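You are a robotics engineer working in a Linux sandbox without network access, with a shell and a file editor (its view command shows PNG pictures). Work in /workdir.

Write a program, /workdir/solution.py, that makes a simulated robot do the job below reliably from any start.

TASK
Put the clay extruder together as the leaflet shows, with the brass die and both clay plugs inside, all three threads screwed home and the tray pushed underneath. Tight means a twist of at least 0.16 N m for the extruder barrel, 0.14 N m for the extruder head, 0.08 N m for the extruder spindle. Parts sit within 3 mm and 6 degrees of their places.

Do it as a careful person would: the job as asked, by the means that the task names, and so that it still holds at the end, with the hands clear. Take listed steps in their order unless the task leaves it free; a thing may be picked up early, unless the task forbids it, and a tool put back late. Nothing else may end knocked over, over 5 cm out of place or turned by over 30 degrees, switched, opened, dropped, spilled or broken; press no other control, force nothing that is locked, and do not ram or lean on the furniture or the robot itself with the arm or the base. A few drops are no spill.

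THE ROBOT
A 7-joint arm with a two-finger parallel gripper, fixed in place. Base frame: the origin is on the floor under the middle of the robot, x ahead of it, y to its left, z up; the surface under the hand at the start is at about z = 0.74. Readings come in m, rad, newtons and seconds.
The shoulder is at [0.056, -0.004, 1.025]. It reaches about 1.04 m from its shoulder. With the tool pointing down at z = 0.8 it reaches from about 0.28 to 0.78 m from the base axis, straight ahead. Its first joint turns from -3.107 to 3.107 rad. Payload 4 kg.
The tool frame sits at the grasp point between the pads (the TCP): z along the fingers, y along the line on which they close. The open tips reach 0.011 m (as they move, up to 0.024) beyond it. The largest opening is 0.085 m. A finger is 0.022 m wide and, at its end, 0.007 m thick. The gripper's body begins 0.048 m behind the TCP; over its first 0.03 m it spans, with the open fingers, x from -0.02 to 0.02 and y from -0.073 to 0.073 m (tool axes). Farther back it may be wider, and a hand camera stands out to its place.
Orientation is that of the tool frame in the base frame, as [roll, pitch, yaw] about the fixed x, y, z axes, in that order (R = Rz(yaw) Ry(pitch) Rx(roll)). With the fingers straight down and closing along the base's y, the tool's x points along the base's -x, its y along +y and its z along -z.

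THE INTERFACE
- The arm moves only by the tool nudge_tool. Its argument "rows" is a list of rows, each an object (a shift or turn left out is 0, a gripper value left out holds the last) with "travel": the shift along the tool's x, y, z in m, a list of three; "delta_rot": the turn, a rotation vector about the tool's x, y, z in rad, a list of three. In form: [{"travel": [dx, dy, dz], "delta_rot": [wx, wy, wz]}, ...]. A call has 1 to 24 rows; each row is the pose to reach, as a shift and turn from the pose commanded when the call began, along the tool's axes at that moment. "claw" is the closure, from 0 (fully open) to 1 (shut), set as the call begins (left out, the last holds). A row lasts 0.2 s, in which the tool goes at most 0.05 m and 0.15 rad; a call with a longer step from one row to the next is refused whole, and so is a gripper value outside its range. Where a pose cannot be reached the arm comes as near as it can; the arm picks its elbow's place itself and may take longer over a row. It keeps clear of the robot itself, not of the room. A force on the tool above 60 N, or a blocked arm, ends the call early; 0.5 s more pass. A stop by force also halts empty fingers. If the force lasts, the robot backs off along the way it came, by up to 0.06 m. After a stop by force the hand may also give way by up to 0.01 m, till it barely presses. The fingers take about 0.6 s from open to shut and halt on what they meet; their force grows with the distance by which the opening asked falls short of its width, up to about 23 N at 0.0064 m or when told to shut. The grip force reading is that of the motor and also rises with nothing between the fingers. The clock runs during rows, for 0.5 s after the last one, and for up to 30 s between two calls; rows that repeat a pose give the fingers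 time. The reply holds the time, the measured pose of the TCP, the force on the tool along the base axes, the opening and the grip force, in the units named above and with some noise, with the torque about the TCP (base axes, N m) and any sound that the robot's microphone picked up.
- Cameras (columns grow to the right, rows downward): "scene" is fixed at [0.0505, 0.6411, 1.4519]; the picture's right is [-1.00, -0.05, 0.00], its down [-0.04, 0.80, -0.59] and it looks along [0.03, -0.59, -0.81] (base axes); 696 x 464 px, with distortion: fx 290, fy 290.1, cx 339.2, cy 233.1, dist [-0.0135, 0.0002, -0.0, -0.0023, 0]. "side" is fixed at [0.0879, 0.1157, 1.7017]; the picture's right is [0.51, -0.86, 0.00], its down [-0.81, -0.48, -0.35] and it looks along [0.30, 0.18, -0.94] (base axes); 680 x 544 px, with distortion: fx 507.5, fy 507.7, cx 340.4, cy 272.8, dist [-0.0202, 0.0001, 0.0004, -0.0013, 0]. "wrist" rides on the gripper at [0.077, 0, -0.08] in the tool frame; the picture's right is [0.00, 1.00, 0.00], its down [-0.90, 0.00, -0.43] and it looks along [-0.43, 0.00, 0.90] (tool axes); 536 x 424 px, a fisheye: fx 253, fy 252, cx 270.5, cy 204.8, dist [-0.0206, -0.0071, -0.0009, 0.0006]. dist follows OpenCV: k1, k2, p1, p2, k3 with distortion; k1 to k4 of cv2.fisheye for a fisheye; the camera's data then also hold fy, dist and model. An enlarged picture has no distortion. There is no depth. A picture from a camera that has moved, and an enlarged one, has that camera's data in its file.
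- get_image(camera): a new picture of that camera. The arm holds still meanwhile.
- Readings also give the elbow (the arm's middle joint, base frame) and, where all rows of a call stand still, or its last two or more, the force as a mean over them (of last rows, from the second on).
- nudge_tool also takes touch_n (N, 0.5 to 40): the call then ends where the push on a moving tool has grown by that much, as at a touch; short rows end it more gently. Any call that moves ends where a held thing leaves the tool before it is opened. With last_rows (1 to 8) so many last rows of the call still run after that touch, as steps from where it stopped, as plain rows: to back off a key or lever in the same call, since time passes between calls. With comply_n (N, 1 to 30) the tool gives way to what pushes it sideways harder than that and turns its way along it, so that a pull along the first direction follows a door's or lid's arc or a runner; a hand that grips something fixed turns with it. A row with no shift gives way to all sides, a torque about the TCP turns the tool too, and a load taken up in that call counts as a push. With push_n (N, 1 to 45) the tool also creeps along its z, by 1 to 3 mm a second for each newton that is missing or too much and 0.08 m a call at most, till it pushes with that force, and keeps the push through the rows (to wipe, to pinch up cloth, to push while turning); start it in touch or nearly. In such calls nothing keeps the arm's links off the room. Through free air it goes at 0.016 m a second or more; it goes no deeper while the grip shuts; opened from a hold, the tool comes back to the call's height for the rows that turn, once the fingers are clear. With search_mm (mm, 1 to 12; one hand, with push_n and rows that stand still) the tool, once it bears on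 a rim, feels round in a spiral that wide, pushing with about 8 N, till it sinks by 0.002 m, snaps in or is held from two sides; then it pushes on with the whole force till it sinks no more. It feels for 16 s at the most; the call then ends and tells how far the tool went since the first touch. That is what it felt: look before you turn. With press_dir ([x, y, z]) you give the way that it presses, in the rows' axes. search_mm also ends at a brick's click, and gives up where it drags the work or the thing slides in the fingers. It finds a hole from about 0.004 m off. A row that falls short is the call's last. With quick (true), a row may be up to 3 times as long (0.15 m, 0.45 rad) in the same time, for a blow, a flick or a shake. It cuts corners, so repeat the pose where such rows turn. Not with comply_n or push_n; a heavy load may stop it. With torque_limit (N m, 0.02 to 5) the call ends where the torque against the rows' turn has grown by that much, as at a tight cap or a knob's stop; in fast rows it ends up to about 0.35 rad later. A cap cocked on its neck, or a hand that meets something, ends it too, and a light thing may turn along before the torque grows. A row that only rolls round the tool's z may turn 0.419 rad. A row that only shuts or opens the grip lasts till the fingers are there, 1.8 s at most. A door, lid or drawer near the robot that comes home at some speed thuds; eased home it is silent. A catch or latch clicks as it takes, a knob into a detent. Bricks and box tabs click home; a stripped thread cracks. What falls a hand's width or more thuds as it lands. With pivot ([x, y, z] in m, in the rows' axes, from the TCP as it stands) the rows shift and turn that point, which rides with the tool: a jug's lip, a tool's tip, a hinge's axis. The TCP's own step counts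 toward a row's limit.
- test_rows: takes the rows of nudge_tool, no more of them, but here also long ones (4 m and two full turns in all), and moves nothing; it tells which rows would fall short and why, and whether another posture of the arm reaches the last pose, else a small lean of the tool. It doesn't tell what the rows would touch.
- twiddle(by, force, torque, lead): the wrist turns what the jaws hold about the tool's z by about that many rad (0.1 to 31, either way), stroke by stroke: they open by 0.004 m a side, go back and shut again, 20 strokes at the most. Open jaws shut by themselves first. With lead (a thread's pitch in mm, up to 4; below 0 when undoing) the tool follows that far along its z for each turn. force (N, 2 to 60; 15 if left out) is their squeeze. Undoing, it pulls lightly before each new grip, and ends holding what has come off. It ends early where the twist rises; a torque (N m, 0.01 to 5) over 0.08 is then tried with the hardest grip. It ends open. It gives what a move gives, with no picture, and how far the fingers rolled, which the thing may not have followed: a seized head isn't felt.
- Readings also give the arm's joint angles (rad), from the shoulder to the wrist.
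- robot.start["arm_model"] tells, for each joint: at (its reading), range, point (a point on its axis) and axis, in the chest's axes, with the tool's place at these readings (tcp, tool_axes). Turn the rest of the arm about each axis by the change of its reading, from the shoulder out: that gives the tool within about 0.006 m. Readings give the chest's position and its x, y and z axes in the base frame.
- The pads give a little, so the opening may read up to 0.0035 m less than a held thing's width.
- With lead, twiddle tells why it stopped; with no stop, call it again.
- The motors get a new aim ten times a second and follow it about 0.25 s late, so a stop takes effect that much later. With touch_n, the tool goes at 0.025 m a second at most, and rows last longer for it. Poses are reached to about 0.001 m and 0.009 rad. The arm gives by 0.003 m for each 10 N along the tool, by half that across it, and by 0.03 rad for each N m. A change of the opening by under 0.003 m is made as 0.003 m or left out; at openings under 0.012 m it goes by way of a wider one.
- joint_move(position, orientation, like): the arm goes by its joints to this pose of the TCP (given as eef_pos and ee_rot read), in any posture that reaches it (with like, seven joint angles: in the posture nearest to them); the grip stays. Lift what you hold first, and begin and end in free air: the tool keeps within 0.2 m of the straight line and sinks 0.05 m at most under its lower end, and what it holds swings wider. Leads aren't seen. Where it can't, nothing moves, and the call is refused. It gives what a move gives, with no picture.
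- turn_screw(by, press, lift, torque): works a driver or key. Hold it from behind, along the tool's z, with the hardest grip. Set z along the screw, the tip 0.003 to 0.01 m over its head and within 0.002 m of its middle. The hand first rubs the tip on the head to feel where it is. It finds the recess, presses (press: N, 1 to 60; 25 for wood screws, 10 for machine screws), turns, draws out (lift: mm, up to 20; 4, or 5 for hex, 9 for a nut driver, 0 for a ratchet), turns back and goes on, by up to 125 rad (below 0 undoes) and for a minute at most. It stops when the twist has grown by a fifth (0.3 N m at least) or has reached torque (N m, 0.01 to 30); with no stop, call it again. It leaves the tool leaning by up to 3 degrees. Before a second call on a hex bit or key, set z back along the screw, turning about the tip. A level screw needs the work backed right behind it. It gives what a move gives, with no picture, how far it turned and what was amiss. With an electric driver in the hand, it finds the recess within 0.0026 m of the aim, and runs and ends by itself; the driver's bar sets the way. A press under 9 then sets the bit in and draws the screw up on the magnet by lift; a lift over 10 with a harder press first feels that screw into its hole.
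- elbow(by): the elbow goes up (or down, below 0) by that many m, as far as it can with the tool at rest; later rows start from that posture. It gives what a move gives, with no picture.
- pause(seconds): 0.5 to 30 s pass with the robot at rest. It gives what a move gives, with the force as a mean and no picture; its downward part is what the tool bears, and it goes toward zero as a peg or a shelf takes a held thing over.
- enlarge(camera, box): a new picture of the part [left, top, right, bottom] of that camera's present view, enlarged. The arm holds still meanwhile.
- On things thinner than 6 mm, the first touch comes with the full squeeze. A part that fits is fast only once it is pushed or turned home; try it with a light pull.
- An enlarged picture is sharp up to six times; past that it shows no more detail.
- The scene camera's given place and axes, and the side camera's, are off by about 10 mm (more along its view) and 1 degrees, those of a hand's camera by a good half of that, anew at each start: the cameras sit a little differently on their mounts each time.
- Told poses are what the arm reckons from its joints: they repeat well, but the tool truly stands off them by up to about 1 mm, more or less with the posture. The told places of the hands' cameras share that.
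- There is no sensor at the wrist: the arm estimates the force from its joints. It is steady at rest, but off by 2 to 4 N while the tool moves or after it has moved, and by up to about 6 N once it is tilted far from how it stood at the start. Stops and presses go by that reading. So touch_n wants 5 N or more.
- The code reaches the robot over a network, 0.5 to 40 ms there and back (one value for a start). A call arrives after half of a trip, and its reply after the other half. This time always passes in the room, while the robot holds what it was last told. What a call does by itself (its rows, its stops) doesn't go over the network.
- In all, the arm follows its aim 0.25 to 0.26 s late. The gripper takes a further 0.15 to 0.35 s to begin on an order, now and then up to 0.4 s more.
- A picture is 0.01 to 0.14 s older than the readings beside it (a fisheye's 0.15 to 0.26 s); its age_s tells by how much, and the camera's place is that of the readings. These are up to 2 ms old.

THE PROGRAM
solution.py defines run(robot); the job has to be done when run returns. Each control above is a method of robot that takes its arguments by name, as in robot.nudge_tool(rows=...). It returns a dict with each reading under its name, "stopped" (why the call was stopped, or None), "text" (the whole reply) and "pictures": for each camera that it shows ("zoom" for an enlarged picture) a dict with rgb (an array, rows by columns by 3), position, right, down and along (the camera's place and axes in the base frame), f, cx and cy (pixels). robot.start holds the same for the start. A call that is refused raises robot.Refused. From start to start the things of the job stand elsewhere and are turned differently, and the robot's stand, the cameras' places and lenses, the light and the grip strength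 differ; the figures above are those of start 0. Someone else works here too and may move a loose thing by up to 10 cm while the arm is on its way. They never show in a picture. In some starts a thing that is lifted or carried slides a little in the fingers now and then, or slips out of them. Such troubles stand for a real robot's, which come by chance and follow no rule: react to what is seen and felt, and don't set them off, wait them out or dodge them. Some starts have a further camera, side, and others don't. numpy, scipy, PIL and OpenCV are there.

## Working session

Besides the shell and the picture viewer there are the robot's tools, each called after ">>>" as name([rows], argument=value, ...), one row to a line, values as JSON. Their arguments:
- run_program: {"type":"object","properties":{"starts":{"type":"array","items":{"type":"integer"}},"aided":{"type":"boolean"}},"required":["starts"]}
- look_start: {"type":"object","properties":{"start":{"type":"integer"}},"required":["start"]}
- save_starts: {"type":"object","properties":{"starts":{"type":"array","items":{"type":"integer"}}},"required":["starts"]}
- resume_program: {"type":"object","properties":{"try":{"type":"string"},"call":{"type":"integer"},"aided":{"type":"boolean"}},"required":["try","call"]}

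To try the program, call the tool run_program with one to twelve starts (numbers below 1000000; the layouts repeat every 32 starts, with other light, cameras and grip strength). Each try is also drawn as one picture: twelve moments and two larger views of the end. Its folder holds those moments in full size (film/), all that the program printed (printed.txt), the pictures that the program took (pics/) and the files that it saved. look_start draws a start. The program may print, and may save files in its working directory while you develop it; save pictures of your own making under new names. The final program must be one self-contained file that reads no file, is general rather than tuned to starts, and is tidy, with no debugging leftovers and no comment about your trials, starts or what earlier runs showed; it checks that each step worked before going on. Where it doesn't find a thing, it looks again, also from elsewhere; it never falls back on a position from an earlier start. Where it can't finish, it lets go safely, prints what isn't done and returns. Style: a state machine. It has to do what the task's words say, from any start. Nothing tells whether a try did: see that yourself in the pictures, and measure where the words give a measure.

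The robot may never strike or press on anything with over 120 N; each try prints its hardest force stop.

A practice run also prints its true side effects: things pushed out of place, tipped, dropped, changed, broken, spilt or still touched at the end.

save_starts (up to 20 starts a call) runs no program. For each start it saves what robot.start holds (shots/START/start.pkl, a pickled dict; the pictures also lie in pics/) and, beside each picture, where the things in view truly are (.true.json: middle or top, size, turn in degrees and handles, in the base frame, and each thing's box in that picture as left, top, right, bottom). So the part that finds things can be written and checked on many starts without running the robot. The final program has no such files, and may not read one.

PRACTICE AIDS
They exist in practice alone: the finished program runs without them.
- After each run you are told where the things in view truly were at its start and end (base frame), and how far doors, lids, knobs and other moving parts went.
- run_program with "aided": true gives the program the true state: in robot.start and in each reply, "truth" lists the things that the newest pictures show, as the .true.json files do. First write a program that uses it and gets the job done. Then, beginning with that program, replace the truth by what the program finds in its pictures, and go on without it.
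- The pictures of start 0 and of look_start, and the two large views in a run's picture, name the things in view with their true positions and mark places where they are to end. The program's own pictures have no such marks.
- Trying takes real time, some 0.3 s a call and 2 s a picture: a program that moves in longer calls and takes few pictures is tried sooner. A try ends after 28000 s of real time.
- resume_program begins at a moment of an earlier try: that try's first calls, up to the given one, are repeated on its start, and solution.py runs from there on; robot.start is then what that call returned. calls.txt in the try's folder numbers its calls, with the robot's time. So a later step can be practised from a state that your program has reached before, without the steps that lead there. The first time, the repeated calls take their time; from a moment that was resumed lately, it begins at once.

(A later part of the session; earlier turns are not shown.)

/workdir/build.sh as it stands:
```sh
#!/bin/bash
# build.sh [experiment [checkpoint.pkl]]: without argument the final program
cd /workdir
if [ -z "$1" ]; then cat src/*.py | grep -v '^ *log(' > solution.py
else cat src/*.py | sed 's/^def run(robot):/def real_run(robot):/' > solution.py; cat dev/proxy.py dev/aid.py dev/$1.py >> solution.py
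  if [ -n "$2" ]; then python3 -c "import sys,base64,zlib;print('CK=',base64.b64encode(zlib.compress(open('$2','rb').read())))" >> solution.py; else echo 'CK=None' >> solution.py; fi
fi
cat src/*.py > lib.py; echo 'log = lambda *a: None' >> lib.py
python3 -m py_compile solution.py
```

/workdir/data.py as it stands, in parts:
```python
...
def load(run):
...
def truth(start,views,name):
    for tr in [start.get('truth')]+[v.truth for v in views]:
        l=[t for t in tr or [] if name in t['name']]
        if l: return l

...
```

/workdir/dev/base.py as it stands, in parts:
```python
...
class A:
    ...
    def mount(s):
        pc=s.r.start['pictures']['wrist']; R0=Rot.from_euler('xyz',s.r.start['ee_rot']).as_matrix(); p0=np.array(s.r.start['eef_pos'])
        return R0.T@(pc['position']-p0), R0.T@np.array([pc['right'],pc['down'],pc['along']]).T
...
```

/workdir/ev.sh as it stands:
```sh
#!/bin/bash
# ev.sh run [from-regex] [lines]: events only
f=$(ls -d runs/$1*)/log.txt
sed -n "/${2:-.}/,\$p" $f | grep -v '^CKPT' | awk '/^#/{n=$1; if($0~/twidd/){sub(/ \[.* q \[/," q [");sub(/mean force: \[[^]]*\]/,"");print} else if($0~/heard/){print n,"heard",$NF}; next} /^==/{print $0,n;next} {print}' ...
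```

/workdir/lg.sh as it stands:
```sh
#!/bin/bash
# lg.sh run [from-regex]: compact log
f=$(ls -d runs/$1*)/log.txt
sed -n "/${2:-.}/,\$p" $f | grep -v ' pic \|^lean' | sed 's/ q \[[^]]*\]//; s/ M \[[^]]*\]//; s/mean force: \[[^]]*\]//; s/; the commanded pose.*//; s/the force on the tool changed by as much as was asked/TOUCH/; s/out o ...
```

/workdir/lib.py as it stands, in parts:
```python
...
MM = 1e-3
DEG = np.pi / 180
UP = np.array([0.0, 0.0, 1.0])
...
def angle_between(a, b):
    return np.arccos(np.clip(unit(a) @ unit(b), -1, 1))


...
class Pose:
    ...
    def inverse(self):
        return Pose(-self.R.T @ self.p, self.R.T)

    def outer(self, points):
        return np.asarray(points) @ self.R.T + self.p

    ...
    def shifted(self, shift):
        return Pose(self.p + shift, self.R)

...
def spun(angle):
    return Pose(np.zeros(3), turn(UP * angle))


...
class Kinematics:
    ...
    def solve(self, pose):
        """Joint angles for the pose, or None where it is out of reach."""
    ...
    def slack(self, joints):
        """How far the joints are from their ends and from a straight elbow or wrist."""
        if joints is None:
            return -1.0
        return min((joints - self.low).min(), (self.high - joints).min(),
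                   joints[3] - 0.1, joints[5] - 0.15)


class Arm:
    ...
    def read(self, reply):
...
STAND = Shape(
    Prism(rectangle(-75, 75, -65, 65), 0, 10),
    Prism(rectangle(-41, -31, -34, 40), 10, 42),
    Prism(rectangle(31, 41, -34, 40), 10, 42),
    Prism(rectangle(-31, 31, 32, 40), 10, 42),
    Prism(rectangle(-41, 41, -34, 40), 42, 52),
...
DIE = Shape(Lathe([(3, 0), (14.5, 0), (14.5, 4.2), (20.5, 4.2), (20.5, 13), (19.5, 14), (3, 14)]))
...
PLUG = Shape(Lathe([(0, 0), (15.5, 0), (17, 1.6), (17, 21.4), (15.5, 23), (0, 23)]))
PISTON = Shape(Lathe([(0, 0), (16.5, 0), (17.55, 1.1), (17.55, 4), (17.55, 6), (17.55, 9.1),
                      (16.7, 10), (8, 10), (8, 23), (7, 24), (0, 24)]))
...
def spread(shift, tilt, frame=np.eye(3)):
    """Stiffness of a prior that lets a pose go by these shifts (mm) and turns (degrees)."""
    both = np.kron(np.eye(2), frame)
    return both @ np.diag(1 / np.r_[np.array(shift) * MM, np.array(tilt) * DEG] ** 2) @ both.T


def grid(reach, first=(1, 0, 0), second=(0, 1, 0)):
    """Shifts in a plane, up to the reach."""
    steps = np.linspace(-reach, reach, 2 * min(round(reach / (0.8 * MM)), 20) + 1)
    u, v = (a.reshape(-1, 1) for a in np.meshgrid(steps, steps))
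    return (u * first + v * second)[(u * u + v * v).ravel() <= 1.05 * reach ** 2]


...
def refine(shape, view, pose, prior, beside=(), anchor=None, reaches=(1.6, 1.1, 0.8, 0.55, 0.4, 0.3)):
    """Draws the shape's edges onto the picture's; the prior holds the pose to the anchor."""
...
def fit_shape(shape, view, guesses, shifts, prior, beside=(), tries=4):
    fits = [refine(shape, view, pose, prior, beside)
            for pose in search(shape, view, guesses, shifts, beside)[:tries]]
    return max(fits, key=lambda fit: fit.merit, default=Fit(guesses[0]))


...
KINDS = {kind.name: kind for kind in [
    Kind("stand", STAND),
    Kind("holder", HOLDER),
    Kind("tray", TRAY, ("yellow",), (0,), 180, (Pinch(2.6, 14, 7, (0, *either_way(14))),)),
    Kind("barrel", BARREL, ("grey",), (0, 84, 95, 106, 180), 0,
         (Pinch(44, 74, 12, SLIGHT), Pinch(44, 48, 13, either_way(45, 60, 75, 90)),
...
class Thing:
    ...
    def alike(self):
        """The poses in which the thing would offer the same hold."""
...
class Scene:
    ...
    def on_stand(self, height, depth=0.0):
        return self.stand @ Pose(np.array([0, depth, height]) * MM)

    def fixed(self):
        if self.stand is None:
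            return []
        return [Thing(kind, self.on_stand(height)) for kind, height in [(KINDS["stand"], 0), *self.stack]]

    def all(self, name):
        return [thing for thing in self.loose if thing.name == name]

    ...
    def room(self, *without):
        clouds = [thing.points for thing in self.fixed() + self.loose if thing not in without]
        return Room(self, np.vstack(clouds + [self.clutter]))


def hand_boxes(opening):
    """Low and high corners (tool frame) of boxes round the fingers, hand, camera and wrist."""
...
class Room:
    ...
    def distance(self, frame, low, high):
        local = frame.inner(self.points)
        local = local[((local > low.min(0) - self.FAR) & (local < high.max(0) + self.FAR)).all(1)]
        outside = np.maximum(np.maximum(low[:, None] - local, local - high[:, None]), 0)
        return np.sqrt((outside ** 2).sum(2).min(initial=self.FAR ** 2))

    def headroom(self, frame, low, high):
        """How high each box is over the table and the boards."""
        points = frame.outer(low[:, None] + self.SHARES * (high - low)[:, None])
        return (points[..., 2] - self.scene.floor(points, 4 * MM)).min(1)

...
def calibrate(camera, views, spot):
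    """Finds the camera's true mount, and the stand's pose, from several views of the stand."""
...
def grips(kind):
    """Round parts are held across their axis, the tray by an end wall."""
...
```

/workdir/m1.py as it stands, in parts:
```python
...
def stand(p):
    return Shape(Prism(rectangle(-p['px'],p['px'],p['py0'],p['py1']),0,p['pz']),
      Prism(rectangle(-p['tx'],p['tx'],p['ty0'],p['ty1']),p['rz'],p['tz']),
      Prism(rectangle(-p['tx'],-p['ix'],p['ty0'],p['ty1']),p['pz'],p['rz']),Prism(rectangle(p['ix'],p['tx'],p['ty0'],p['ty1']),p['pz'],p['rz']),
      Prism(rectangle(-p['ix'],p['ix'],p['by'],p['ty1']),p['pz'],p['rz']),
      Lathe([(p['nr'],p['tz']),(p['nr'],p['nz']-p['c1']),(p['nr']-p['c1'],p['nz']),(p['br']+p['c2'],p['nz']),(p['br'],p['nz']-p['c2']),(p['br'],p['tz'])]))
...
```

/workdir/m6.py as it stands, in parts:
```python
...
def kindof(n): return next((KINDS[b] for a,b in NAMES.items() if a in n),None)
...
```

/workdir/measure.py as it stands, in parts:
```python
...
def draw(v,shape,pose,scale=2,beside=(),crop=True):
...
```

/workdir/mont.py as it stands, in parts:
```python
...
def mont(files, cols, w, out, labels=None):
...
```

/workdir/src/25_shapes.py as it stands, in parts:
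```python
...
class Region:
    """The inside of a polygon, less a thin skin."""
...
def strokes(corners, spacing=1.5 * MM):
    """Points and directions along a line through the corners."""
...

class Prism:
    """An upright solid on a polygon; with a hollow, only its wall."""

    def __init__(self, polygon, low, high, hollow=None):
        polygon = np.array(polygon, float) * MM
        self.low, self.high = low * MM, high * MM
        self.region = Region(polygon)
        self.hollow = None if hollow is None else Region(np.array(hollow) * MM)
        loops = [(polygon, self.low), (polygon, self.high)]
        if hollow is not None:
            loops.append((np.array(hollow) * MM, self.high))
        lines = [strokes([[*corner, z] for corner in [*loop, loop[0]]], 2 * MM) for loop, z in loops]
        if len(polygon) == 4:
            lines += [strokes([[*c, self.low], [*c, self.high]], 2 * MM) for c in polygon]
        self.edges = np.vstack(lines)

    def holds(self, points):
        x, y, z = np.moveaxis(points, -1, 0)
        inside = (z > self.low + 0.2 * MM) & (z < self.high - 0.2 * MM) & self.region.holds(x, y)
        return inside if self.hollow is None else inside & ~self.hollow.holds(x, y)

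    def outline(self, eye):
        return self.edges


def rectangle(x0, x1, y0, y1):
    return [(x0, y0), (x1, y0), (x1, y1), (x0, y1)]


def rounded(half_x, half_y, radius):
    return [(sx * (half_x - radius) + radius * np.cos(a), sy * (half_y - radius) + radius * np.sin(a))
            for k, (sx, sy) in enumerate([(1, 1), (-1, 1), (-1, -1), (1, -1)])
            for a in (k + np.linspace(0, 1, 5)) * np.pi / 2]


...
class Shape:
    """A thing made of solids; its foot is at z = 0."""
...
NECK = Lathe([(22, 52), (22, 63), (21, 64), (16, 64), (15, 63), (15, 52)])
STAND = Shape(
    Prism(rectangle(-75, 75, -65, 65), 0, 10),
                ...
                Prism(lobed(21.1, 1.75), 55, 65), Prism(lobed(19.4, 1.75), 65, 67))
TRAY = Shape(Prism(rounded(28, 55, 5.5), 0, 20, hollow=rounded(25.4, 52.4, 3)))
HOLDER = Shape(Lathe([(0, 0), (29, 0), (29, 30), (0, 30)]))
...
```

```bash
cd /workdir && sed -i "s/| sed 's\/np.float64/| grep -v '^eef_pos\\\\|^ee_rot\\\\|^ft_force\\\\|^mean force\\\\|^moment\\\\|^width\\\\|^gripper_f\\\\|^joint\\\\|^elbow\\\\|^chest\\\\|^stopped in' &/" ev.sh && ./ev.sh 013_start226 '== FETCH plug' 58; echo; ./ev.sh 013_start224 '== FETCH head' 200 | grep -v '^identify [bryg][lere][udle]\|^survey\|^confirm' | head -75
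```

```text
== FETCH plug 
take plug lean 0 0.8 [-0.920 -1.485 0.543] tilt 0.3 0.7
hold plug 0.65 22 0.65 22 [-0.4 -0.6 0.3 -0.1 -0.1 0. ] [-0.3 -0.6 0.1 -0.1 -0.2 -0. ]
== INSERT plug #156
hold plug 0.64 19 0.64 22 [-0.1 0.3 -0.1 0. -0.1 0. ] [ 0. 0.3 -0.3 0. -0.2 0. ]
stack barrel 0.59 42 [-0.914 -0.150 0. ]
insert plug foot 131.502 lowest 132 enough 134 [-0.2 1.1 0.2]
== CHECK plug #164
stack barrel 0.67 105 [-0.446 -0.276 0. ]
check plug 0.89 49 foot 74.99 seat 74 tilt 0.5 [ 0.504 -0.118]
== FETCH plug #167
take plug lean 0 0.76 [-1.945 -1.330 0.148] tilt 0.2 0.7
hold plug 0.64 15 0.65 17 [-0.3 -0.4 -0.6 0. -0.3 0. ] [-0.4 -0.4 -0.4 0. -0.2 0. ]
== INSERT plug #175
hold plug 0.61 16 0.61 15 [ 0.6 -0.4 -0.3 -0. -0.1 0. ] [ 0.5 -0.4 -0. -0. 0. -0. ]
stack barrel 0.54 32 [-1.003 -0.072 0. ]
insert plug foot 131.893 lowest 132 enough 134 [-0.8 1.1 -0.2]
== CHECK plug #183
stack barrel 0.68 89 [-0.460 -0.336 0. ]
check plug 0.83 41 foot 99.69 seat 97 tilt 3.5 [0.376 0.554]
== FETCH piston #186
take piston lean 0 0.8 [ 0.362 -0.547 1.234] tilt 0.3 0.7
hold piston 0.72 33 0.73 34 [-0.9 -0.7 -0. -0.1 -0.2 0. ] [-0.7 -0.7 -0.5 -0.2 -0.5 0. ]
== INSERT piston #194
hold piston 0.76 39 0.76 36 [ 0.2 0.2 -0.1 0.1 0.2 -0. ] [ 0.5 0.2 -0.7 0.1 -0.2 0. ]
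stack barrel 0.63 52 [-1.177 -0.212 0. ]
insert piston foot 132.118 lowest 132 enough 134 [0.1 1. 1.5]
== CHECK piston #202
stack barrel 0.67 86 [-0.434 -1.029 0. ]
check piston 0.78 66 foot 122.94 seat 120 tilt 1.1 [-0.040 -0.126]
== FETCH head #205
take head lean 0 0.49 [-0.420 -1.143 0.747 ] tilt 0.9 1.6
hold head 0.49 21 0.47 18 [-0.7 -0.4 0.3 -1.2 -0.9 0. ] [-0.3 -0.6 0.1 -0.4 0. 0. ]
== INSERT head #213
hold head 0.44 16 0.45 16 [ 0.7 -0.6 -0.2 1. 1.4 -0. ] [ 1.1 -0.6 -1.3 1.2 0.6 0. ]
stack barrel 0.6 36 [-1.176 -0.599 0. ]
insert head foot 138.381 lowest 133 enough 138 [-0.5 0.6 0.7]
searched foot 136.373 time_s: 459.0
the tool went since the first touch: [-0.000, 0.000, -0.001]
== SCREW head #219
#220 507.3/711 twidd 0 {'by': 11.5, 'lead': 1.5, 'torque': 0.23} q [ 0.76 0.92 0.12 0.86 -0.09 1.38 -1.17] | fingers rolled: 11.502 | strokes: 5
#221 548.9/809 twidd 0 {'by': 11.5, 'lead': 1.5, 'torque': 0.23} q [ 0.75 0.94 0.1 0.83 -0.08 1.41 -1.09] | fingers rolled: 6.912 | strokes: 5 | stopped: the twist at the wrist rose to the t
== CHECK head #224
stack barrel 0.57 18 [-0.868 0.205 -0. ]
check head 0.49 31 foot 131.96 seat 132 tilt 0.5 [-0.266 -0.737]
== FETCH spindle #227
take spindle lean 8 0.66 [-1.988 0.641 0.288 ] tilt 1.2 0.8
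hold spindle 0.47 13 0.52 20 [-0.6 -0.5 -0.9 -0. -0.1 -0. ] [-1.3 -0.5 -1.2 -0.1 -1.5 -0. ]
== INSERT spindle #235
hold spindle 0.43 6 0.43 8 [ 0. -0.1 -0.1 -0. 0. -0. ] [ 0.1 -0.2 -0.2 -0. 0. -0. ]
stack head 0.36 2 [-0.351 -0.069 0. ]
insert spindle foot 157.126 lowest 149 enough 154 [-2.6 -1.1 -0.3]
searched foot 156.944 time_s: 593.9
the tool went since the first touch: [-0.000, -0.000, -0.000]
SETBACK the spindle did not go in
== RECOVER spindle #242
SETBACK there is no place to set the spindle down
== RECOVER spindle #243

== FETCH head 
take head lean 0 0.52 [-0.494 -0.406 0.654] tilt 0.7 0.6
hold head 0.49 20 0.52 29 [-0.6 -0.1 -0.4 -0.6 -0.2 0. ] [-0.1 -0.1 -2.3 -0.3 -1.9 0. ]
== INSERT head #219
hold head 0.42 14 0.43 14 [-0.1 -0.1 1.2 -0.4 1.5 -0. ] [-0.5 -0.1 2.1 -0.4 2.2 -0. ]
stack barrel 0.61 39 [-0.143 -0.001 0. ]
insert head foot 138.606 lowest 133 enough 138 [-0.5 1.4 0.4]
searched foot 138.106 time_s: 471.0
the tool went since the first touch: [-0.000, 0.000, -0.000]
SETBACK the head did not go in
== RECOVER head #227
== CHECK head #235
stack barrel 0.59 20 [0.294 0.161 0. ]
check head 0.08 -61 foot 138.06 seat 132 tilt 0.3 [-0.141 -0.815]
== SURVEY head #238
== FETCH head #259
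take head lean 0 0.48 [-1.163 1.307 1.172] tilt 1.2 1.7
hold head 0.53 29 0.52 27 [-1.5 -0.4 0.1 1.1 -1.5 -0. ] [-1.7 -0.4 0.6 1.3 -1.1 -0. ]
== INSERT head #267
hold head 0.41 13 0.41 13 [ 0.7 0.1 -0.1 0.6 0.8 0. ] [ 0.6 0. -0.1 0.5 0.9 0. ]
stack barrel 0.64 45 [-0.132 0.123 0. ]
insert head foot 138.468 lowest 133 enough 138 [ 0.4 1.5 -0.6]
searched foot 137.772 time_s: 547.1
the tool went since the first touch: [-0.000, -0.000, -0.000]
== SCREW head #274
#275 596.0/806 twidd 0 {'by': 11.5, 'lead': 1.5, 'torque': 0.23} q [ 0.88 0.63 0.11 1.43 -0.08 1.03 -0.77] | fingers rolled: 11.502 | strokes: 5
#276 630.8/865 twidd 0 {'by': 11.5, 'lead': 1.5, 'torque': 0.23} q [ 0.95 0.62 0.2 1.42 -0.14 1.06 -1.26] | fingers rolled: 4.643 | strokes: 3 | stopped: the grip shut on nothing
SETBACK the head did not come tight
== RECOVER head #279
== CHECK head #285
stack barrel 0.57 18 [ 0.556 -0.139 0. ]
check head 0.57 54 foot 132.83 seat 132 tilt 0.6 [-0.519 -0.313]
== REGRIP head #288
stack barrel 0.42 -2 [-1.228 1.599 0. ]
== SCREW head #295
#296 671.5/914 twidd 0 {'by': 11.5, 'lead': 1.5, 'torque': 0.23} q [ 0.81 0.68 -0.02 1.37 0.02 1.1 -0.28] | fingers rolled: 2.147 | strokes: 3 | stopped: the twist at the wrist rose to the t
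== CHECK head #299
stack barrel 0.57 17 [0.313 0.028 0. ]
check head 0.55 49 foot 132.16 seat 132 tilt 0.6 [-0.419 -0.356]
== FETCH spindle #302
take spindle lean 0 0.58 [-0.654 0.726 1.063] tilt 0.3 0.2
hold spindle 0.56 15 0.56 16 [-0.2 0.3 -0.3 -0.5 0.5 -0. ] [-0. 0.3 -0.6 -0.5 0.5 -0. ]
== INSERT spindle #310
hold spindle 0.51 8 0.5 9 [ 0.2 0.2 -0.1 0. 0.2 -0. ] [ 0.1 0.2 0. 0. 0.3 -0. ]
stack head 0.41 15 [0.061 0.170 0. ]
insert spindle foot 156.303 lowest 149 enough 154 [-0.9 0.4 -0.4]
searched foot 156.210 time_s: 710.5
the tool went since the first touch: [-0.000, 0.000, -0.000]
SETBACK the spindle did not go in
== RECOVER spindle #321
== CHECK spindle #331
stack head 0.5 37 [-0.408 -0.700 -0. ]
check spindle 0.11 -33 foot 156.2 seat 144 tilt 0.4 [0.211 0.612]
== SURVEY spindle #335
== FETCH spindle #417
SETBACK the spindle is not to be seen
== RECOVER spindle #417
== CHECK spindle #423
stack head 0.5 37 [-0.162 -0.258 -0. ]
check spindle 0.11 -37 foot 155.84 seat 144 tilt 0.4 [0.133 0.178]
== SURVEY spindle #426
== FETCH spindle #451
take spindle lean 35 0.73 [-0.520 -1.306 0.575] tilt 73.5 73.2
hold spindle 0.71 28 0.74 29 [-0.6 0.1 -0.5 0. 0. 0. ] [-0.3 0.1 0.3 -0. 1.3 -0. ]
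== INSERT spindle #459
hold spindle 0.8 36 0.82 35 [ 0.3 -0.1 0.8 -0.2 0.7 -0.1] [ 0.8 -0.1 0.9 -0.2 1.6 -0.2]
stack head 0.06 -38 [-3.481 0.618 -0. ]
SETBACK the stand is not where it was
== RECOVER spindle #464
== CHECK spindle #472
stack head 0.5 35 [-0.374 -0.112 -0. ]
check spindle 0.11 -39 foot 155.63 seat 144 tilt 0.2 [0.027 0.084]
== SURVEY spindle #475
== FETCH spindle #536
take spindle lean 35 0.74 [-1.705 -0.393 0.920] tilt 73.2 73.2
```

```bash
cd /workdir && ./ev.sh 013_start225 . 200 | grep -v '^identify\|^survey' | head -42; grep -h 'twidd' -B1 runs/013_start22[46]/log.txt | grep '^#' | sed 's/ F \[.* w/ w/; s/ q .*fingers/ /' | cut -c1-130; cat > tr.py <<'E'
import sys,pickle
D=pickle.load(open(f'runs/{sys.argv[1]}/shots.pkl','rb')); last={}
for i,s in enumerate(D['shots']):
    for n in sys.argv[2:]:
        l=[(t['centre'],t['tilt'],t['yaw'] if n in('stand','tray') else '') for t in s['truth'] or [] if n in t['name']]
        if l and l!=last.get(n): print(i,s['n'],s['tag'],n,*l); last[n]=l
E
python3 tr.py 013_start226 stand piston | cut -c1-120
```

```text
== SURVEY die #1
teal [(1925, ([0.575 , 0.328, 0.752 ]))]
calibrate [[0.58, 0.57, 0.56, 0.6], [0.67, 0.7, 0.68, 0.68]]
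calibrate [[0.67, 0.7, 0.67, 0.65], [0.59, 0.57, 0.56, 0.56]]
calibrate [[0.67, 0.7, 0.67, 0.65], [0.59, 0.55, 0.56, 0.56]]
== FETCH die #44
take die lean 0 0.89 [ 0.127 -0.426 1.001] tilt 16.2 16.4
hold die 0.91 49 0.91 50 [-0.2 0.4 -0.4 0.3 -0.1 -0. ] [-0.2 0.5 -0.5 0.2 -0. -0. ]
== INSERT die #53
hold die 0.93 49 0.93 50 [ 0.1 0.3 0.1 -0.3 -0.1 -0. ] [ 0.1 0.3 0.2 -0.3 -0.1 -0. ]
stack stand 0.12 -97 [ 3.080 -1.727 -0. ]
SETBACK the stand is not where it was
== RECOVER die #57
confirm stand 0.1 [ 3.882 -0.931 -1.278]
teal [(1947, ([0.614, 0.366, 0.752 ]))]
calibrate [[0.59, 0.6, 0.57, 0.55], [0.66, 0.74, 0.7, 0.71]]
calibrate [[0.67, 0.74, 0.69, 0.71], [0.59, 0.6, 0.56, 0.55]]
calibrate [[0.67, 0.74, 0.69, 0.71], [0.59, 0.56, 0.56, 0.54]]
== CHECK die #76
stack stand 0.75 155 [-0.076 -0.373 0. ]
check die 0.21 -15 foot 60.46 seat 59.8 tilt 0.3 [0.105 0.828]
== SURVEY die #79
confirm stand 0.7 [0.026 0.643 0.329]
== FETCH die #110
take die lean 0 0.84 [-0.586 -0.953 -0.184 ] tilt 0.3 0.3
hold die 0.91 52 0.92 53 [ 0.4 -0.4 -1.1 0. -0.1 0. ] [ 0.5 -0.4 -1.3 0. -0. 0. ]
== INSERT die #118
hold die 0.9 48 0.9 52 [ 0.3 -0.1 -0.4 -0. -0. -0. ] [ 0.3 -0.1 -0.4 -0. -0.1 -0. ]
stack stand 0.58 78 [-0.820 0.538 -0. ]
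insert die foot 62.011 lowest 58.8 enough 61.5 [1.3 1.6 3.5]
searched foot 61.714 time_s: 239.9
the tool went since the first touch: [-0.000, 0.000, -0.000]
SETBACK the die did not go in
== RECOVER die #128
confirm stand 0.71 [0.384 0.338 0.336]
== CHECK die #136
stack stand 0.74 152 [ 0.030 -0.264 0. ]
check die 0.21 -16 foot 60.87 seat 59.8 tilt 0.3 [0.091 0.863]
== SURVEY die #139
confirm stand 0.71 [0.060 0.854 0.384 ]
== FETCH die #174
take die lean 0 0.9 [-1.250 0.919 0.341] tilt 0.8 0.2
#143 306.3/417 twidd 0 {'by': 11.5, 'lead': 1.5, 'torque': 0.26} [429.4 398.  879.9] w64.2 g0  rolled: 11.502 | strokes: 5
#144 348.6/466 twidd 0 {'by': 11.5, 'lead': 1.5, 'torque': 0.26} [429.7 397.9 880. ] wrist rose to the torque asked for
#275 596.0/806 twidd 0 {'by': 11.5, 'lead': 1.5, 'torque': 0.23} [428.8 397.4 906.5] w68.8 g0  rolled: 11.502 | strokes: 5
#276 630.8/865 twidd 0 {'by': 11.5, 'lead': 1.5, 'torque': 0.23} [425.5 398.9 915.5] w24.3 g26  rolled: 4.643 | strokes: 3 | stopp
#296 671.5/914 twidd 0 {'by': 11.5, 'lead': 1.5, 'torque': 0.23} [429.2 397.9 898.2] wrist rose to the torque asked for
#141 291.6/406 twidd 0 {'by': 11.5, 'lead': 1.5, 'torque': 0.26} [537.7 420.3 881.4] w64.3 g0  rolled: 11.502 | strokes: 5
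#142 336.0/461 twidd 0 {'by': 11.5, 'lead': 1.5, 'torque': 0.26} [537.5 420.1 880.7] wrist rose to the torque asked for
#220 507.3/711 twidd 0 {'by': 11.5, 'lead': 1.5, 'torque': 0.23} [537.7 420.3 900.6] w68.9 g0  rolled: 11.502 | strokes: 5
#221 548.9/809 twidd 0 {'by': 11.5, 'lead': 1.5, 'torque': 0.23} [537.8 420.5 899.8] wrist rose to the torque asked for
0 1  stand ([0.538, 0.42, 0.772], 0, -42.0)
0 1  piston ([0.15, 0.54, 0.752], 0, '')
29 93 RECOVER barrel stand ([0.537, 0.42, 0.772], 0, -42.0)
49 148 CHECK barrel stand ([0.538, 0.42, 0.772], 0, -42.0)
61 194 FETCH piston piston ([0.149, 0.54, 0.793], 0, '')
62 196 INSERT piston piston ([0.539, 0.42, 0.922], 1, '')
64 205 CHECK piston piston ([0.537, 0.42, 0.872], 0, '')
```

```bash
cd /workdir && ./lg.sh 013_start224 '#259 ' 150 | grep '^#' | head -16; cat > sh.py <<'E'
import sys
from measure import *
start,cam,views=load(sys.argv[1]); ns=[int(a) for a in sys.argv[3:]]
vs=[next(v for v in views if v.n>=n) for n in ns]
mont([v.rgb[:,:,::-1].copy() for v in vs],min(4,len(vs)),int(sys.argv[2]),'v/a.png',['%d %s'%(v.n,v.tag) for v in vs])
E
python3 sh.py 013_start224 400 266 269 271 309 313 315 462 464
```

```text
#260 521.9/669 nudge 2 {'claw': 0.175} [585.5 215. 965.3] F [0.2, 0.3, -1.0] w70.3 g0 
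#261 525.5/671 nudge 15 [268.4 543.9 849.8] F [-0.2, 0.1, -1.4] w70.3 g0 
#263 526.5/672 nudge 2 [268.8 542.4 820.4] F [-0.6, -0.1, -0.4] w70.3 g0 
#264 528.9/674 nudge 9 {'touch_n': 7.0} [269. 543.3 780.3] F [-0.4, 0.5, 0.0] w70.3 g0 
#265 530.9/676 nudge 2 {'claw': 1.0} [269. 543.3 780.5] F [-0.4, 0.6, 0.2] w55.1 g26 
#266 532.4/678 nudge 5 [269.2 542.9 822.3] F [0.2, 0.3, -2.1] w55.1 g26 
#268 536.5/685 nudge 16 [430.2 398.2 939.2] F [0.4, 0.8, -1.2] w55.1 g26 
#269 537.6/687 elbow 0 {'by': 0.3} [429.9 398.5 939.1] F [0.0, 0.8, -1.2] w55.1 g26 OOR: row 1
#272 539.0/691 nudge 3 [429.5 398.1 912.5] F [0.3, 1.4, -1.4] w55.1 g25 
#273 541.0/696 nudge 8 {'touch_n': 7.0} [428.7 398.1 904.9] F [0.4, 1.5, -0.6] w55.1 g26 stopped in row 7: TOUCH
#274 547.1/712 nudge 3 {'push_n': 8, 'search_mm': 4, 'press_dir': [-0.006999942833473395, -0.02458957227414712, 0.99967312344371]} [428.5 398. 904.2] 
#275 596.0/806 twidd 0 {'by': 11.5, 'lead': 1.5, 'torque': 0.23} [428.8 397.4 906.5] F [-0.3, 2.1, -0.3] w68.8 g0 | fingers rolled: 11.502 | strokes: 
#276 630.8/865 twidd 0 {'by': 11.5, 'lead': 1.5, 'torque': 0.23} [425.5 398.9 915.5] F [-0.9, 1.0, -0.2] w24.3 g26 | fingers rolled: 4.643 | strokes: 
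#277 632.7/867 nudge 2 {'claw': 0.175} [425.5 398.9 915.5] F [-1.1, 0.8, -0.5] w70.3 g0 
#278 633.9/868 nudge 3 [424.9 398.3 939.9] F [0.4, 1.4, 0.0] w70.3 g0 
#279 634.8/869 nudge 2 [423. 395.9 975.3] F [-0.6, 0.8, -1.4] w70.3 g0 
```

View /workdir/v/a.png

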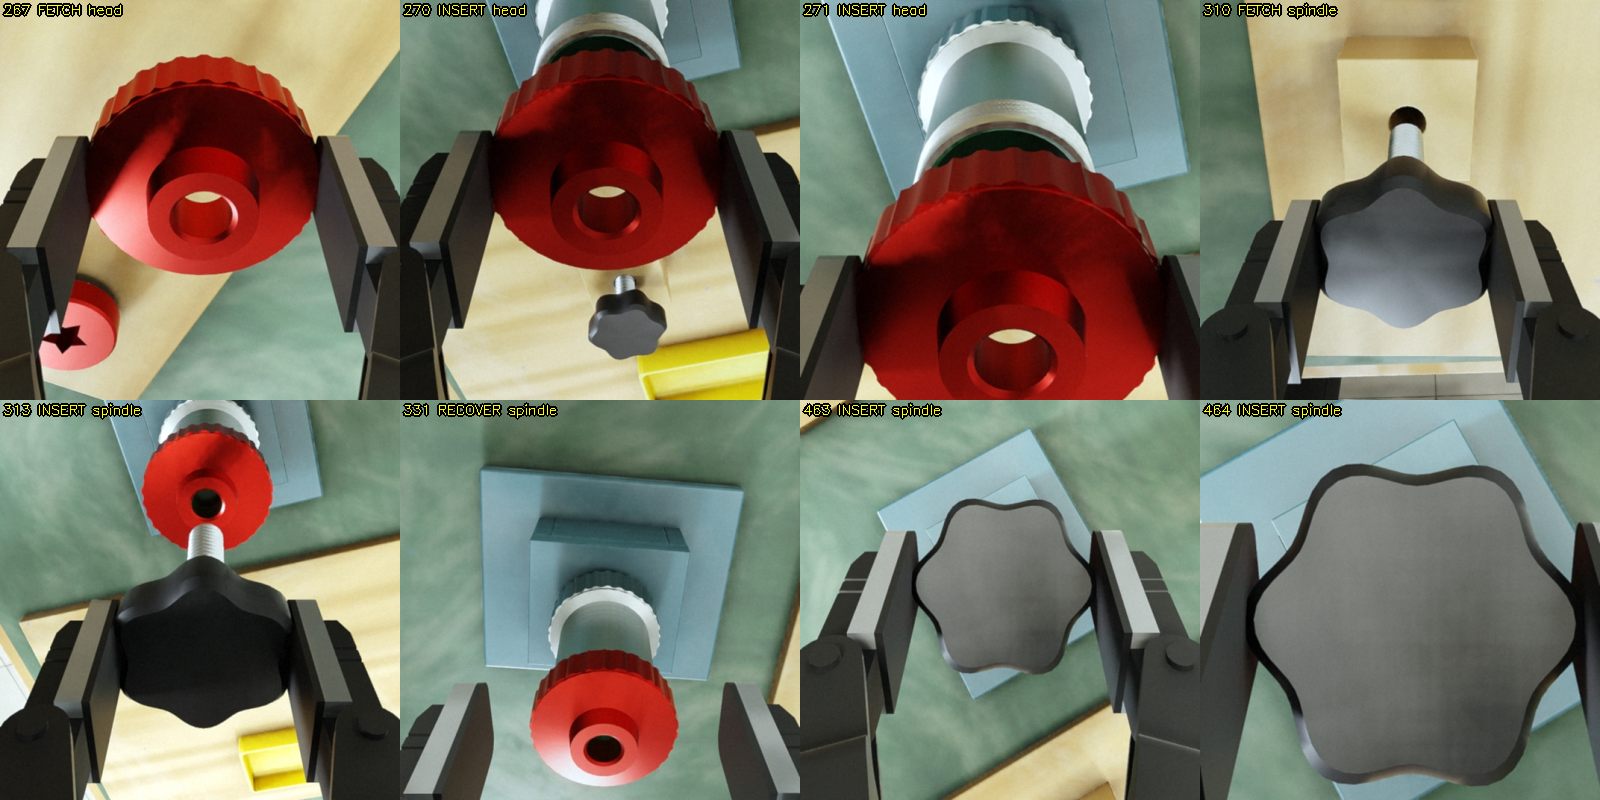

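```bash
cd /workdir && cat > ck.py <<'E'
import pickle,glob,types,lib,numpy as np
from lib import *
np.set_printoptions(precision=4, suppress=True, linewidth=200)
def getck(run,name):
    f=sorted(glob.glob(f'runs/{run}/ck_*{name}*.pkl'),key=lambda s:int(s.split('ck_')[1].split('_')[0]))[0]; print(f)
    class U(pickle.Unpickler):
        def persistent_load(s,p): return types.SimpleNamespace() if p[0]=='robot' else KINDS[p[1]] if p[0]=='kind' else getattr(lib,p[1])
    return U(open(f,'rb')).load()
E
cat > t4.py <<'E'
from ck import *
A=getck('013_start227','FETCH_barrel'); sc=A.scene; PL=A.planner; b=sc.all('barrel')[0]; room=sc.room(b)
print(b.pose.p,b.pose.z,[(t.name,np.linalg.norm((t.centre-b.centre)[:2]).round(3)) for t in sc.loose+sc.fixed()])
for g in grips(b.kind)[6:14]:
    o=[]
    for P in b.alike():
        T=P@g.hold.inverse()
        if T.z[2]<-.4 and abs(T.y[2])<.3:
            lo,hi=hand_boxes(g.opening); o.append('%.2f h%.0f d%.0f'%(PL.kinematics.slack(PL.kinematics.solve(T)),room.headroom(T,lo,hi).min()*1000,room.distance(T,lo,hi)*1000))
    print(round(g.lean/DEG),o)
E
python3 t4.py; python3 sh.py 013_start227 530 14 16
```

```text
runs/013_start227/ck_63_FETCH_barrel.pkl
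[0.5098 0.2704 0.7698] [ 0.7113  0.6959 -0.0989] [('other die', np.float64(0.491)), ('head', np.float64(0.155)), ('other die', np.float64(0.329)), ('tray', np.float64(0.226)), ('piston', np.float64(0.193)), ('plug', np.float64(0.392)), ('spindle', np.float64(0.103)), ('holder', np.float64(0.103)), ('barrel', np.float64(0.0)), ('plug', np.float64(0.312)), ('stand', np.float64(0.117)), ('die', np.float64(0.117))]
45 ['-1.00 h-6 d0', '-1.00 h-2 d0', '-1.00 h-11 d1']
45 ['-1.00 h-6 d0', '-1.00 h-2 d0', '-1.00 h-11 d1']
60 ['-1.00 h-5 d0', '-1.00 h-1 d2', '-1.00 h-10 d10']
60 ['-1.00 h-5 d0', '-1.00 h-1 d2', '-1.00 h-10 d10']
75 ['0.56 h-7 d0', '0.50 h0 d3', '0.37 h-9 d10']
75 ['-0.05 h-7 d0', '0.08 h0 d3', '0.24 h-9 d10']
90 ['0.85 h-5 d0', '0.90 h2 d4', '0.86 h-7 d3']
90 ['0.02 h-5 d0', '0.10 h2 d4', '0.34 h-7 d3']
```

View /workdir/v/a.png

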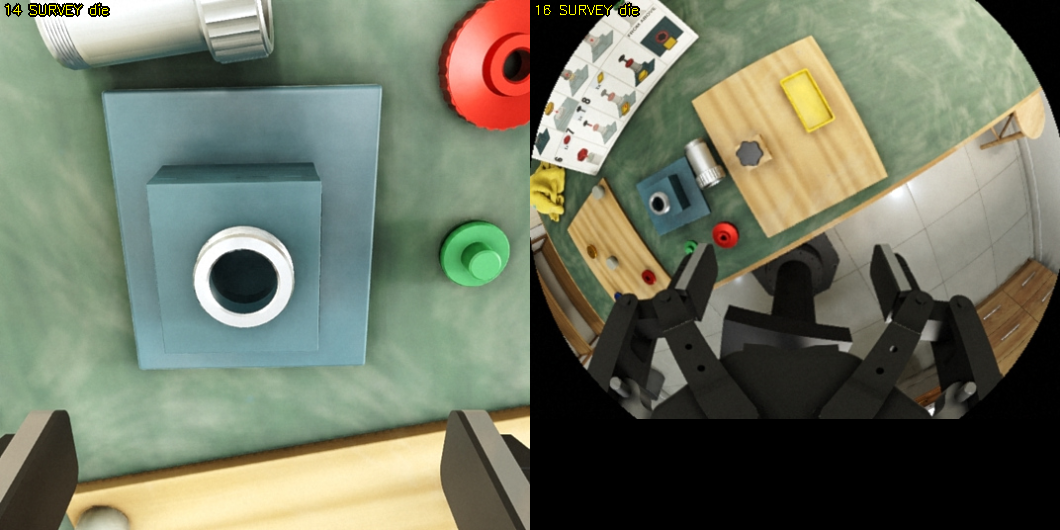

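```bash
cd /workdir && tail -22 runs/013_start225/log.txt | grep '^#\|^==\|SET\|REF' | sed 's/ M \[[^]]*\]//' | cut -c1-210; cat > t5.py <<'E'
from measure import *; from ck import getck
A=getck('013_start226','FETCH_head'); sc=A.scene
start,cam,views=load('013_start226'); cam.mount=A.hand.camera.mount
ims=[]
for n,shape,foot in ((65,DIE,59.8),(167,PLUG,74),(186,PLUG,97),(205,PISTON,120)):
    v=next(v for v in views if v.n==n)
    top=sc.fixed()[0 if shape is DIE else 2]
    f=fit_shape(top.shape,v,[top.pose],grid(.004),spread([3,3,1],[.3,.3,1])); s=f.pose.outer(top.shape.height*UP)-top.pose.outer(top.shape.height*UP)
    for lat in (.4,1.5):
        g=fit_shape(shape,v,[sc.on_stand(foot+r).shifted(s) for r in range(0,13,2)],grid(.0015),spread([lat,lat,3],[1,1,4]),[(top.shape,f.pose)])
        print(n,s*1000,round(g.support,2),(g.pose.p-s-sc.stand.p)*1000,angle_between(g.pose.z,UP)/DEG)
    ims.append(draw(v,shape,g.pose,2,[(top.shape,f.pose)]))
mont(ims,4,400,'v/a.png')
E
python3 t5.py
```

```text
#675 1230.6/1506 nudge 6 {'touch_n': 7.0} [614.2 365.7 831.6] F [-0.2, -2.3, 3.2] w40.3 g39 q [ 0.57  1.04 -0.03  0.84  0.04  1.26  0.  ] 
#676 1247.5/1544 nudge 3 {'push_n': 8, 'search_mm': 4, 'press_dir': [-0.0070361544601384145, -0.005866361994261106, 0.9999580382832888]} [613.1 366.9 831.4] F [3.4, -6.2, 5.7] w40.3 g38 q [ 0.58  1.03 -0.02  0.
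#677 1249.1/1550 nudge 5  [609.6 370.9 860.9] F [1.3, -0.5, -2.7] w40.3 g39 q [ 0.59  1.01 -0.03  0.82  0.03  1.31 -0.05] 
SETBACK the die did not go in
== FINISH die
REFUSED nudge_tool row 1 steps farther than a row can; nothing moved
SETBACK row 1 steps farther than a row can; nothing moved
runs/013_start226/ck_205_FETCH_head.pkl
65 [-1.435  -0.7445 -1.3858] 0.87 [ 0.6927  0.5455 62.5398] 0.4165852375699909
65 [-1.435  -0.7445 -1.3858] 0.89 [ 0.4588  0.3387 62.2324] 0.40560382822638136
167 [-0.4538 -0.2729  0.9301] 0.9 [ 0.5087 -0.1171 74.0911] 0.43492943053316213
167 [-0.4538 -0.2729  0.9301] 0.9 [ 0.4819 -0.1319 74.0679] 0.3809151255235542
186 [-0.4611 -0.3326  1.4659] 0.86 [ 1.0876 -0.9    97.4038] 0.8696825275371194
186 [-0.4611 -0.3326  1.4659] 0.86 [ 1.0874 -0.9031 97.4058] 0.8750586105694712
205 [-0.4393 -1.0261  1.561 ] 0.78 [ -0.024   -0.1228 121.429 ] 1.1525128368415525
205 [-0.4393 -1.0261  1.561 ] 0.78 [ -0.0268  -0.1254 121.4134] 1.1536146088851307
```

View /workdir/v/a.png

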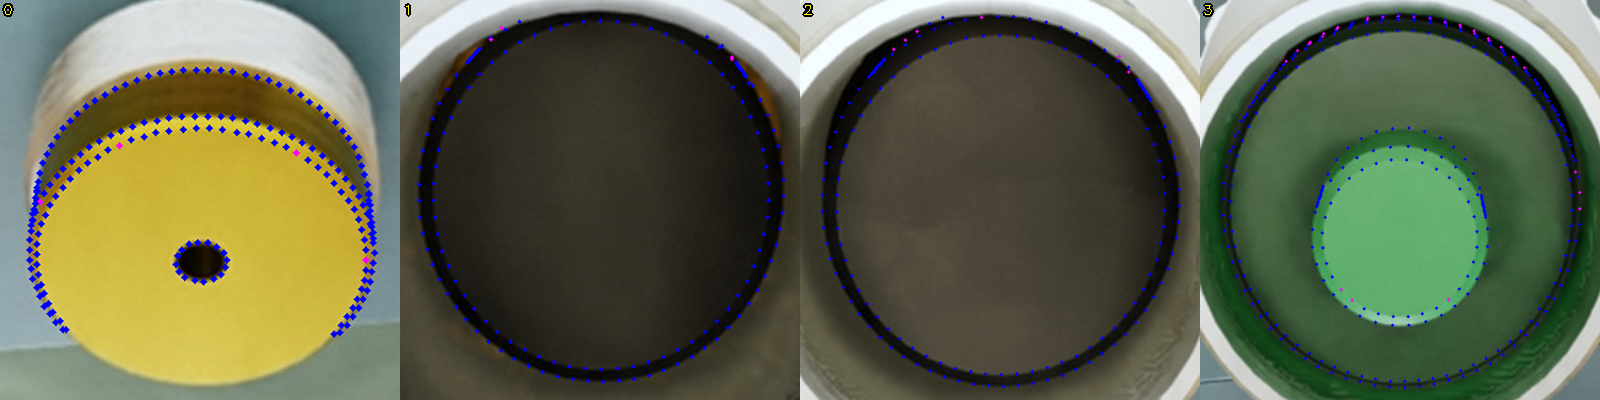

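```bash
cd /workdir && cat > t6.py <<'E'
from measure import *; from ck import getck
A=getck('013_start226','FETCH_die'); sc=A.scene
start,cam,views=load('013_start226'); cam.mount=A.hand.camera.mount
print(truth(start,views,'stand'),sc.stand.p)
vs=[v for v in views if v.kind=='zoom'][:4]
mont([draw(v,STAND,sc.stand,2) for v in vs[1:3]],2,800,'v/a.png')
E
python3 t6.py
```

```text
runs/013_start226/ck_44_FETCH_die.pkl
[{'name': 'clay extruder stand', 'centre': [0.538, 0.42, 0.772], 'size': [0.15, 0.13, 0.064], 'yaw': -42.0, 'tilt': 0, 'foot_top_z': [0.74, 0.804]}] [0.5382 0.42   0.74  ]
```

View /workdir/v/a.png

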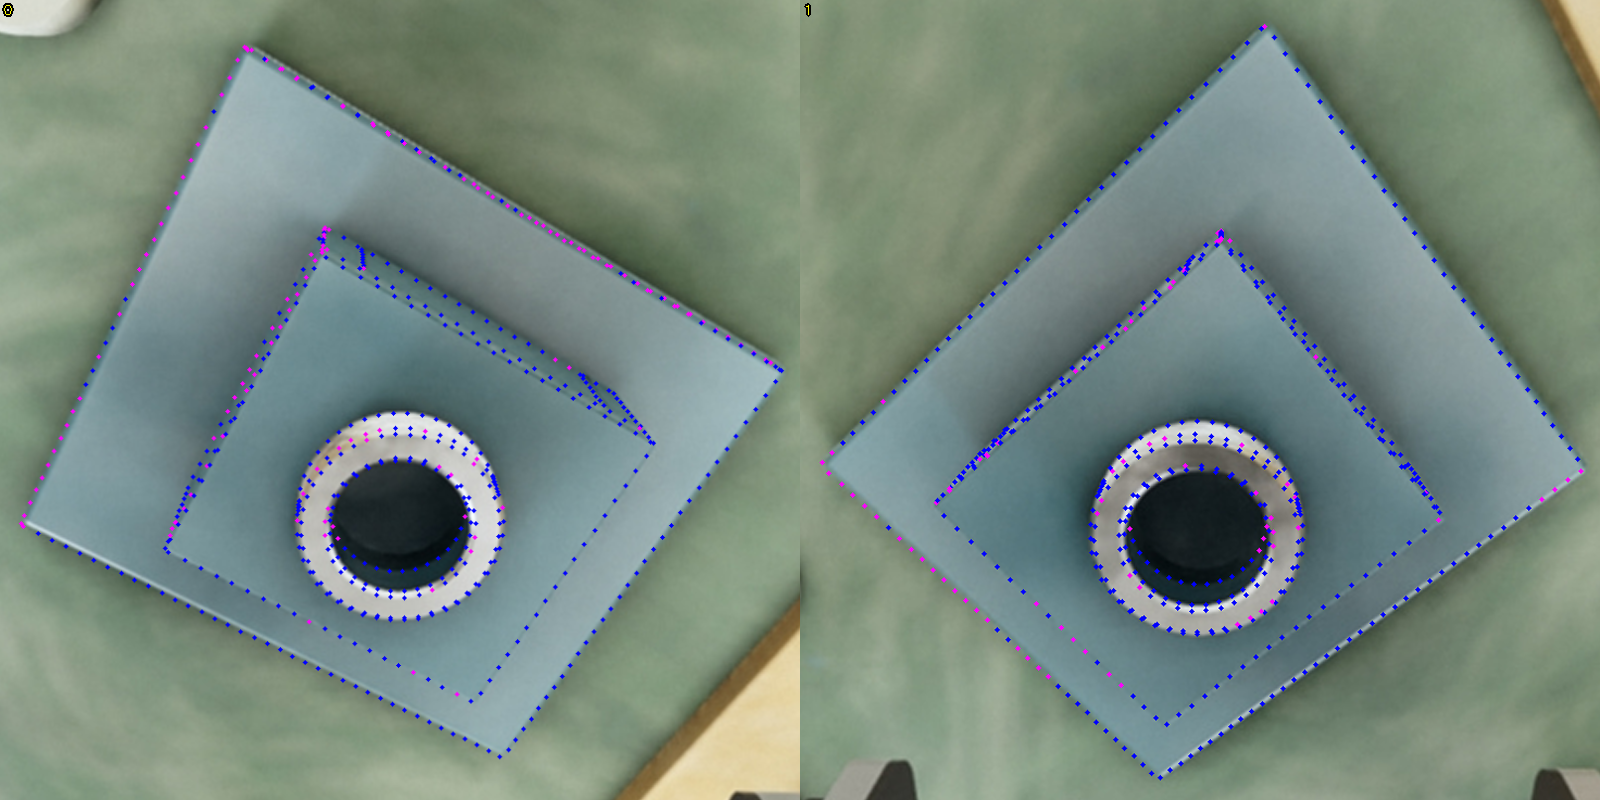

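```bash
cd /workdir && cat > ed.py <<'E'
def sub(f,a,b):
    f='src/'+f; s=open(f).read(); assert s.count(a)==1,(f,s.count(a),a); open(f,'w').write(s.replace(a,b))
def swap(f,a,b,new):
    f='src/'+f; s=open(f).read(); i=s.index(a); j=s.index(b,i) if b else len(s); open(f,'w').write(s[:i]+new+s[j:])
E
python3 - <<'E'
from ed import *
swap('25_shapes.py','class Prism:','def rectangle','''class Prism:
    """An upright solid on a polygon, with a bevel round its top, less the prism cut out of it."""

    def __init__(self, polygon, low, high, bevel=0.0, cut=None):
        polygon = np.array(polygon, float) * MM
        top = polygon - bevel * MM * np.sign(polygon - polygon.mean(0))
        self.low, self.shoulder, self.high = low * MM, (high - bevel) * MM, high * MM
        self.region, self.cut = Region(polygon), cut
        loops = [(polygon, self.low), (polygon, self.shoulder)] + [(top, self.high)] * bool(bevel)
        lines = [strokes([[*corner, z] for corner in [*loop, loop[0]]], 2 * MM) for loop, z in loops]
        if len(polygon) == 4:
            lines += [strokes([[*c, self.low], [*c, self.shoulder]], 2 * MM) for c in polygon]
        self.edges = np.vstack(lines + ([cut.edges] if cut else []))

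    def holds(self, points):
        x, y, z = np.moveaxis(points, -1, 0)
        inside = (z > self.low + 0.2 * MM) & (z < self.shoulder - 0.2 * MM) & self.region.holds(x, y)
        return inside & ~self.cut.holds(points) if self.cut else inside

    def outline(self, eye):
        return self.edges


''')
swap('25_shapes.py','STAND = Shape(','DIE =','''STAND = Shape(Prism(rectangle(-75, 75, -65, 65), 0, 10, 1.2),
              Prism(rectangle(-41, 41, -34, 40), 10, 52, 0.8, Prism(rectangle(-31, 31, -34, 32), 10, 42)), NECK)
''')
sub('25_shapes.py','hollow=rounded(25.4, 52.4, 3)','cut=Prism(rounded(25.4, 52.4, 3), 2, 20)')
E
./build.sh full; cat > t7.py <<'E'
from measure import *; import lib
D=[load('012_start%d'%s) for s in (103,110,117)]+[load('013_start%d'%s) for s in (226,227)]
cal=lambda views:[v for v in views if v.tag=='cal'][:4] or [v for v in views if v.kind=='zoom'][:4]
P=[calibrate(cam,cal(views),np.array(truth(start,views,'stand')[0]['centre'])) for start,cam,views in D]
def mk(b1=1.2,b2=.8,h1=10,h2=52,w=41,y0=-34,y1=40,tw=31,th=42): return Shape(Prism(rectangle(-75,75,-65,65),0,h1,b1),Prism(rectangle(-w,w,y0,y1),h1,h2,b2,Prism(rectangle(-tw,tw,y0,32),h1,th)),NECK)
def score(**k):
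    S=mk(**k); r=[refine(S,v,p,spread([3,3,3],[1,1,1]),reaches=(1.1,.8,.55,.4,.3,.3)) for (s,c,vs),p in zip(D,P) for v in cal(vs)]
    return round(np.mean([f.support for f in r]),3)
for k,vals in dict(b1=(.6,1,1.3,1.6,2),b2=(.3,.6,1,1.4),h1=(9,10,11),h2=(51,52,53),w=(40.5,41,41.5,42),y0=(-35,-34.5,-34,-33.5),y1=(39.5,40,40.5,41)).items(): print(k,[(v,score(**{k:v})) for v in vals])
E
python3 t7.py | sed 's/np.float64//g'
```

```text
b1 [(0.6, (0.65)), (1, (0.646)), (1.3, (0.64)), (1.6, (0.63)), (2, (0.606))]
b2 [(0.3, (0.673)), (0.6, (0.655)), (1, (0.629)), (1.4, (0.61))]
h1 [(9, (0.641)), (10, (0.643)), (11, (0.637))]
h2 [(51, (0.625)), (52, (0.643)), (53, (0.648))]
w [(40.5, (0.635)), (41, (0.643)), (41.5, (0.635)), (42, (0.618))]
y0 [(-35, (0.635)), (-34.5, (0.645)), (-34, (0.643)), (-33.5, (0.635))]
y1 [(39.5, (0.635)), (40, (0.643)), (40.5, (0.639)), (41, (0.631))]
```

```bash
cd /workdir && cat > t7.py <<'E'
from measure import *; import lib
from m6 import kindof
D=[load('013_start%d'%s) for s in (224,226,227,225)]
cal=lambda views:[v for v in views if v.kind=='zoom'][:4]
def mk(b1=1.2,b2=.8): return Shape(Prism(rectangle(-75,75,-65,65),0,10,b1),Prism(rectangle(-41,41,-34,40),10,52,b2,Prism(rectangle(-31,31,-34,32),10,42)),NECK)
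for b1,b2 in ((0,0),(1,0),(1,.6),(1.3,1)):
    lib.STAND=mk(b1,b2); res={}; dm=[]
    for start,cam,views in D:
        S=calibrate(cam,cal(views),np.array(truth(start,views,'stand')[0]['centre'])); dm.append(((cam.mount.p-cam.told_mount.p)@cam.mount.z*1000).round(1))
        for a,v in zip(views,views[1:]):
            n=v.tag.split()[-1] if v.tag else ''
            if v.tag.startswith('FETCH') and a.tag!=v.tag and n in('die','plug','piston','head','spindle') and v.n<330:
                ts=[t for t in v.truth if kindof(t['name']) is KINDS[n] and t['tilt']==0]
                if not ts: continue
                t=min(ts,key=lambda t:np.linalg.norm(t['centre']-v.tool.p)); sh=KINDS[n].shape; z=.752 if t['foot_top_z'][0]>.746 else .74
                P=Pose(np.r_[t['centre'][:2],z]); f=fit_shape(sh,v,[P@spun(a*DEG) for a in (range(0,60,5) if n=='spindle' else [0])],grid(.003),spread([4,4,4],[1,1,4]))
                res.setdefault(n,[]).append(round(float((f.pose.p[2]-z)*1000),1))
    print(b1,b2,dm,res)
E
python3 t7.py | sed 's/np.float64//g'
```

```text
0 0 [(-6.6), (-13.5), (-17.9), (2.4)] {'die': [1.0, 0.5, 0.7, 1.7, 2.9, 2.6, 2.6], 'plug': [0.7, 1.3, 0.2, 0.2], 'piston': [1.6, 1.0], 'head': [1.8, 1.9, 0.2], 'spindle': [1.1, -0.3]}
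1 0 [(-5.2), (-13.4), (-17.6), (4.0)] {'die': [-0.3, 0.4, 0.4, 0.2, 1.4, 1.1, 1.1], 'plug': [-0.6, 0.0, 0.1, 0.0], 'piston': [0.3, 0.8], 'head': [0.4, 0.6, -0.0], 'spindle': [-0.2, -0.5]}
1 0.6 [(-5.1), (-13.0), (-17.4), (4.5)] {'die': [-0.3, 0.1, 0.2, -0.3, 0.9, 0.6, 0.6], 'plug': [-0.6, -0.0, -0.2, -0.3], 'piston': [0.3, 0.7], 'head': [0.4, 0.6, -0.2], 'spindle': [-0.2, -0.9]}
1.3 1 [(-4.1), (-12.5), (-16.9), (5.2)] {'die': [-1.2, -0.4, -0.2, -1.0, 0.2, -0.1, -0.0], 'plug': [-1.5, -0.9, -0.7, -0.8], 'piston': [-0.7, 0.2], 'head': [-0.5, -0.2, -0.8], 'spindle': [-1.1, -1.3]}
```

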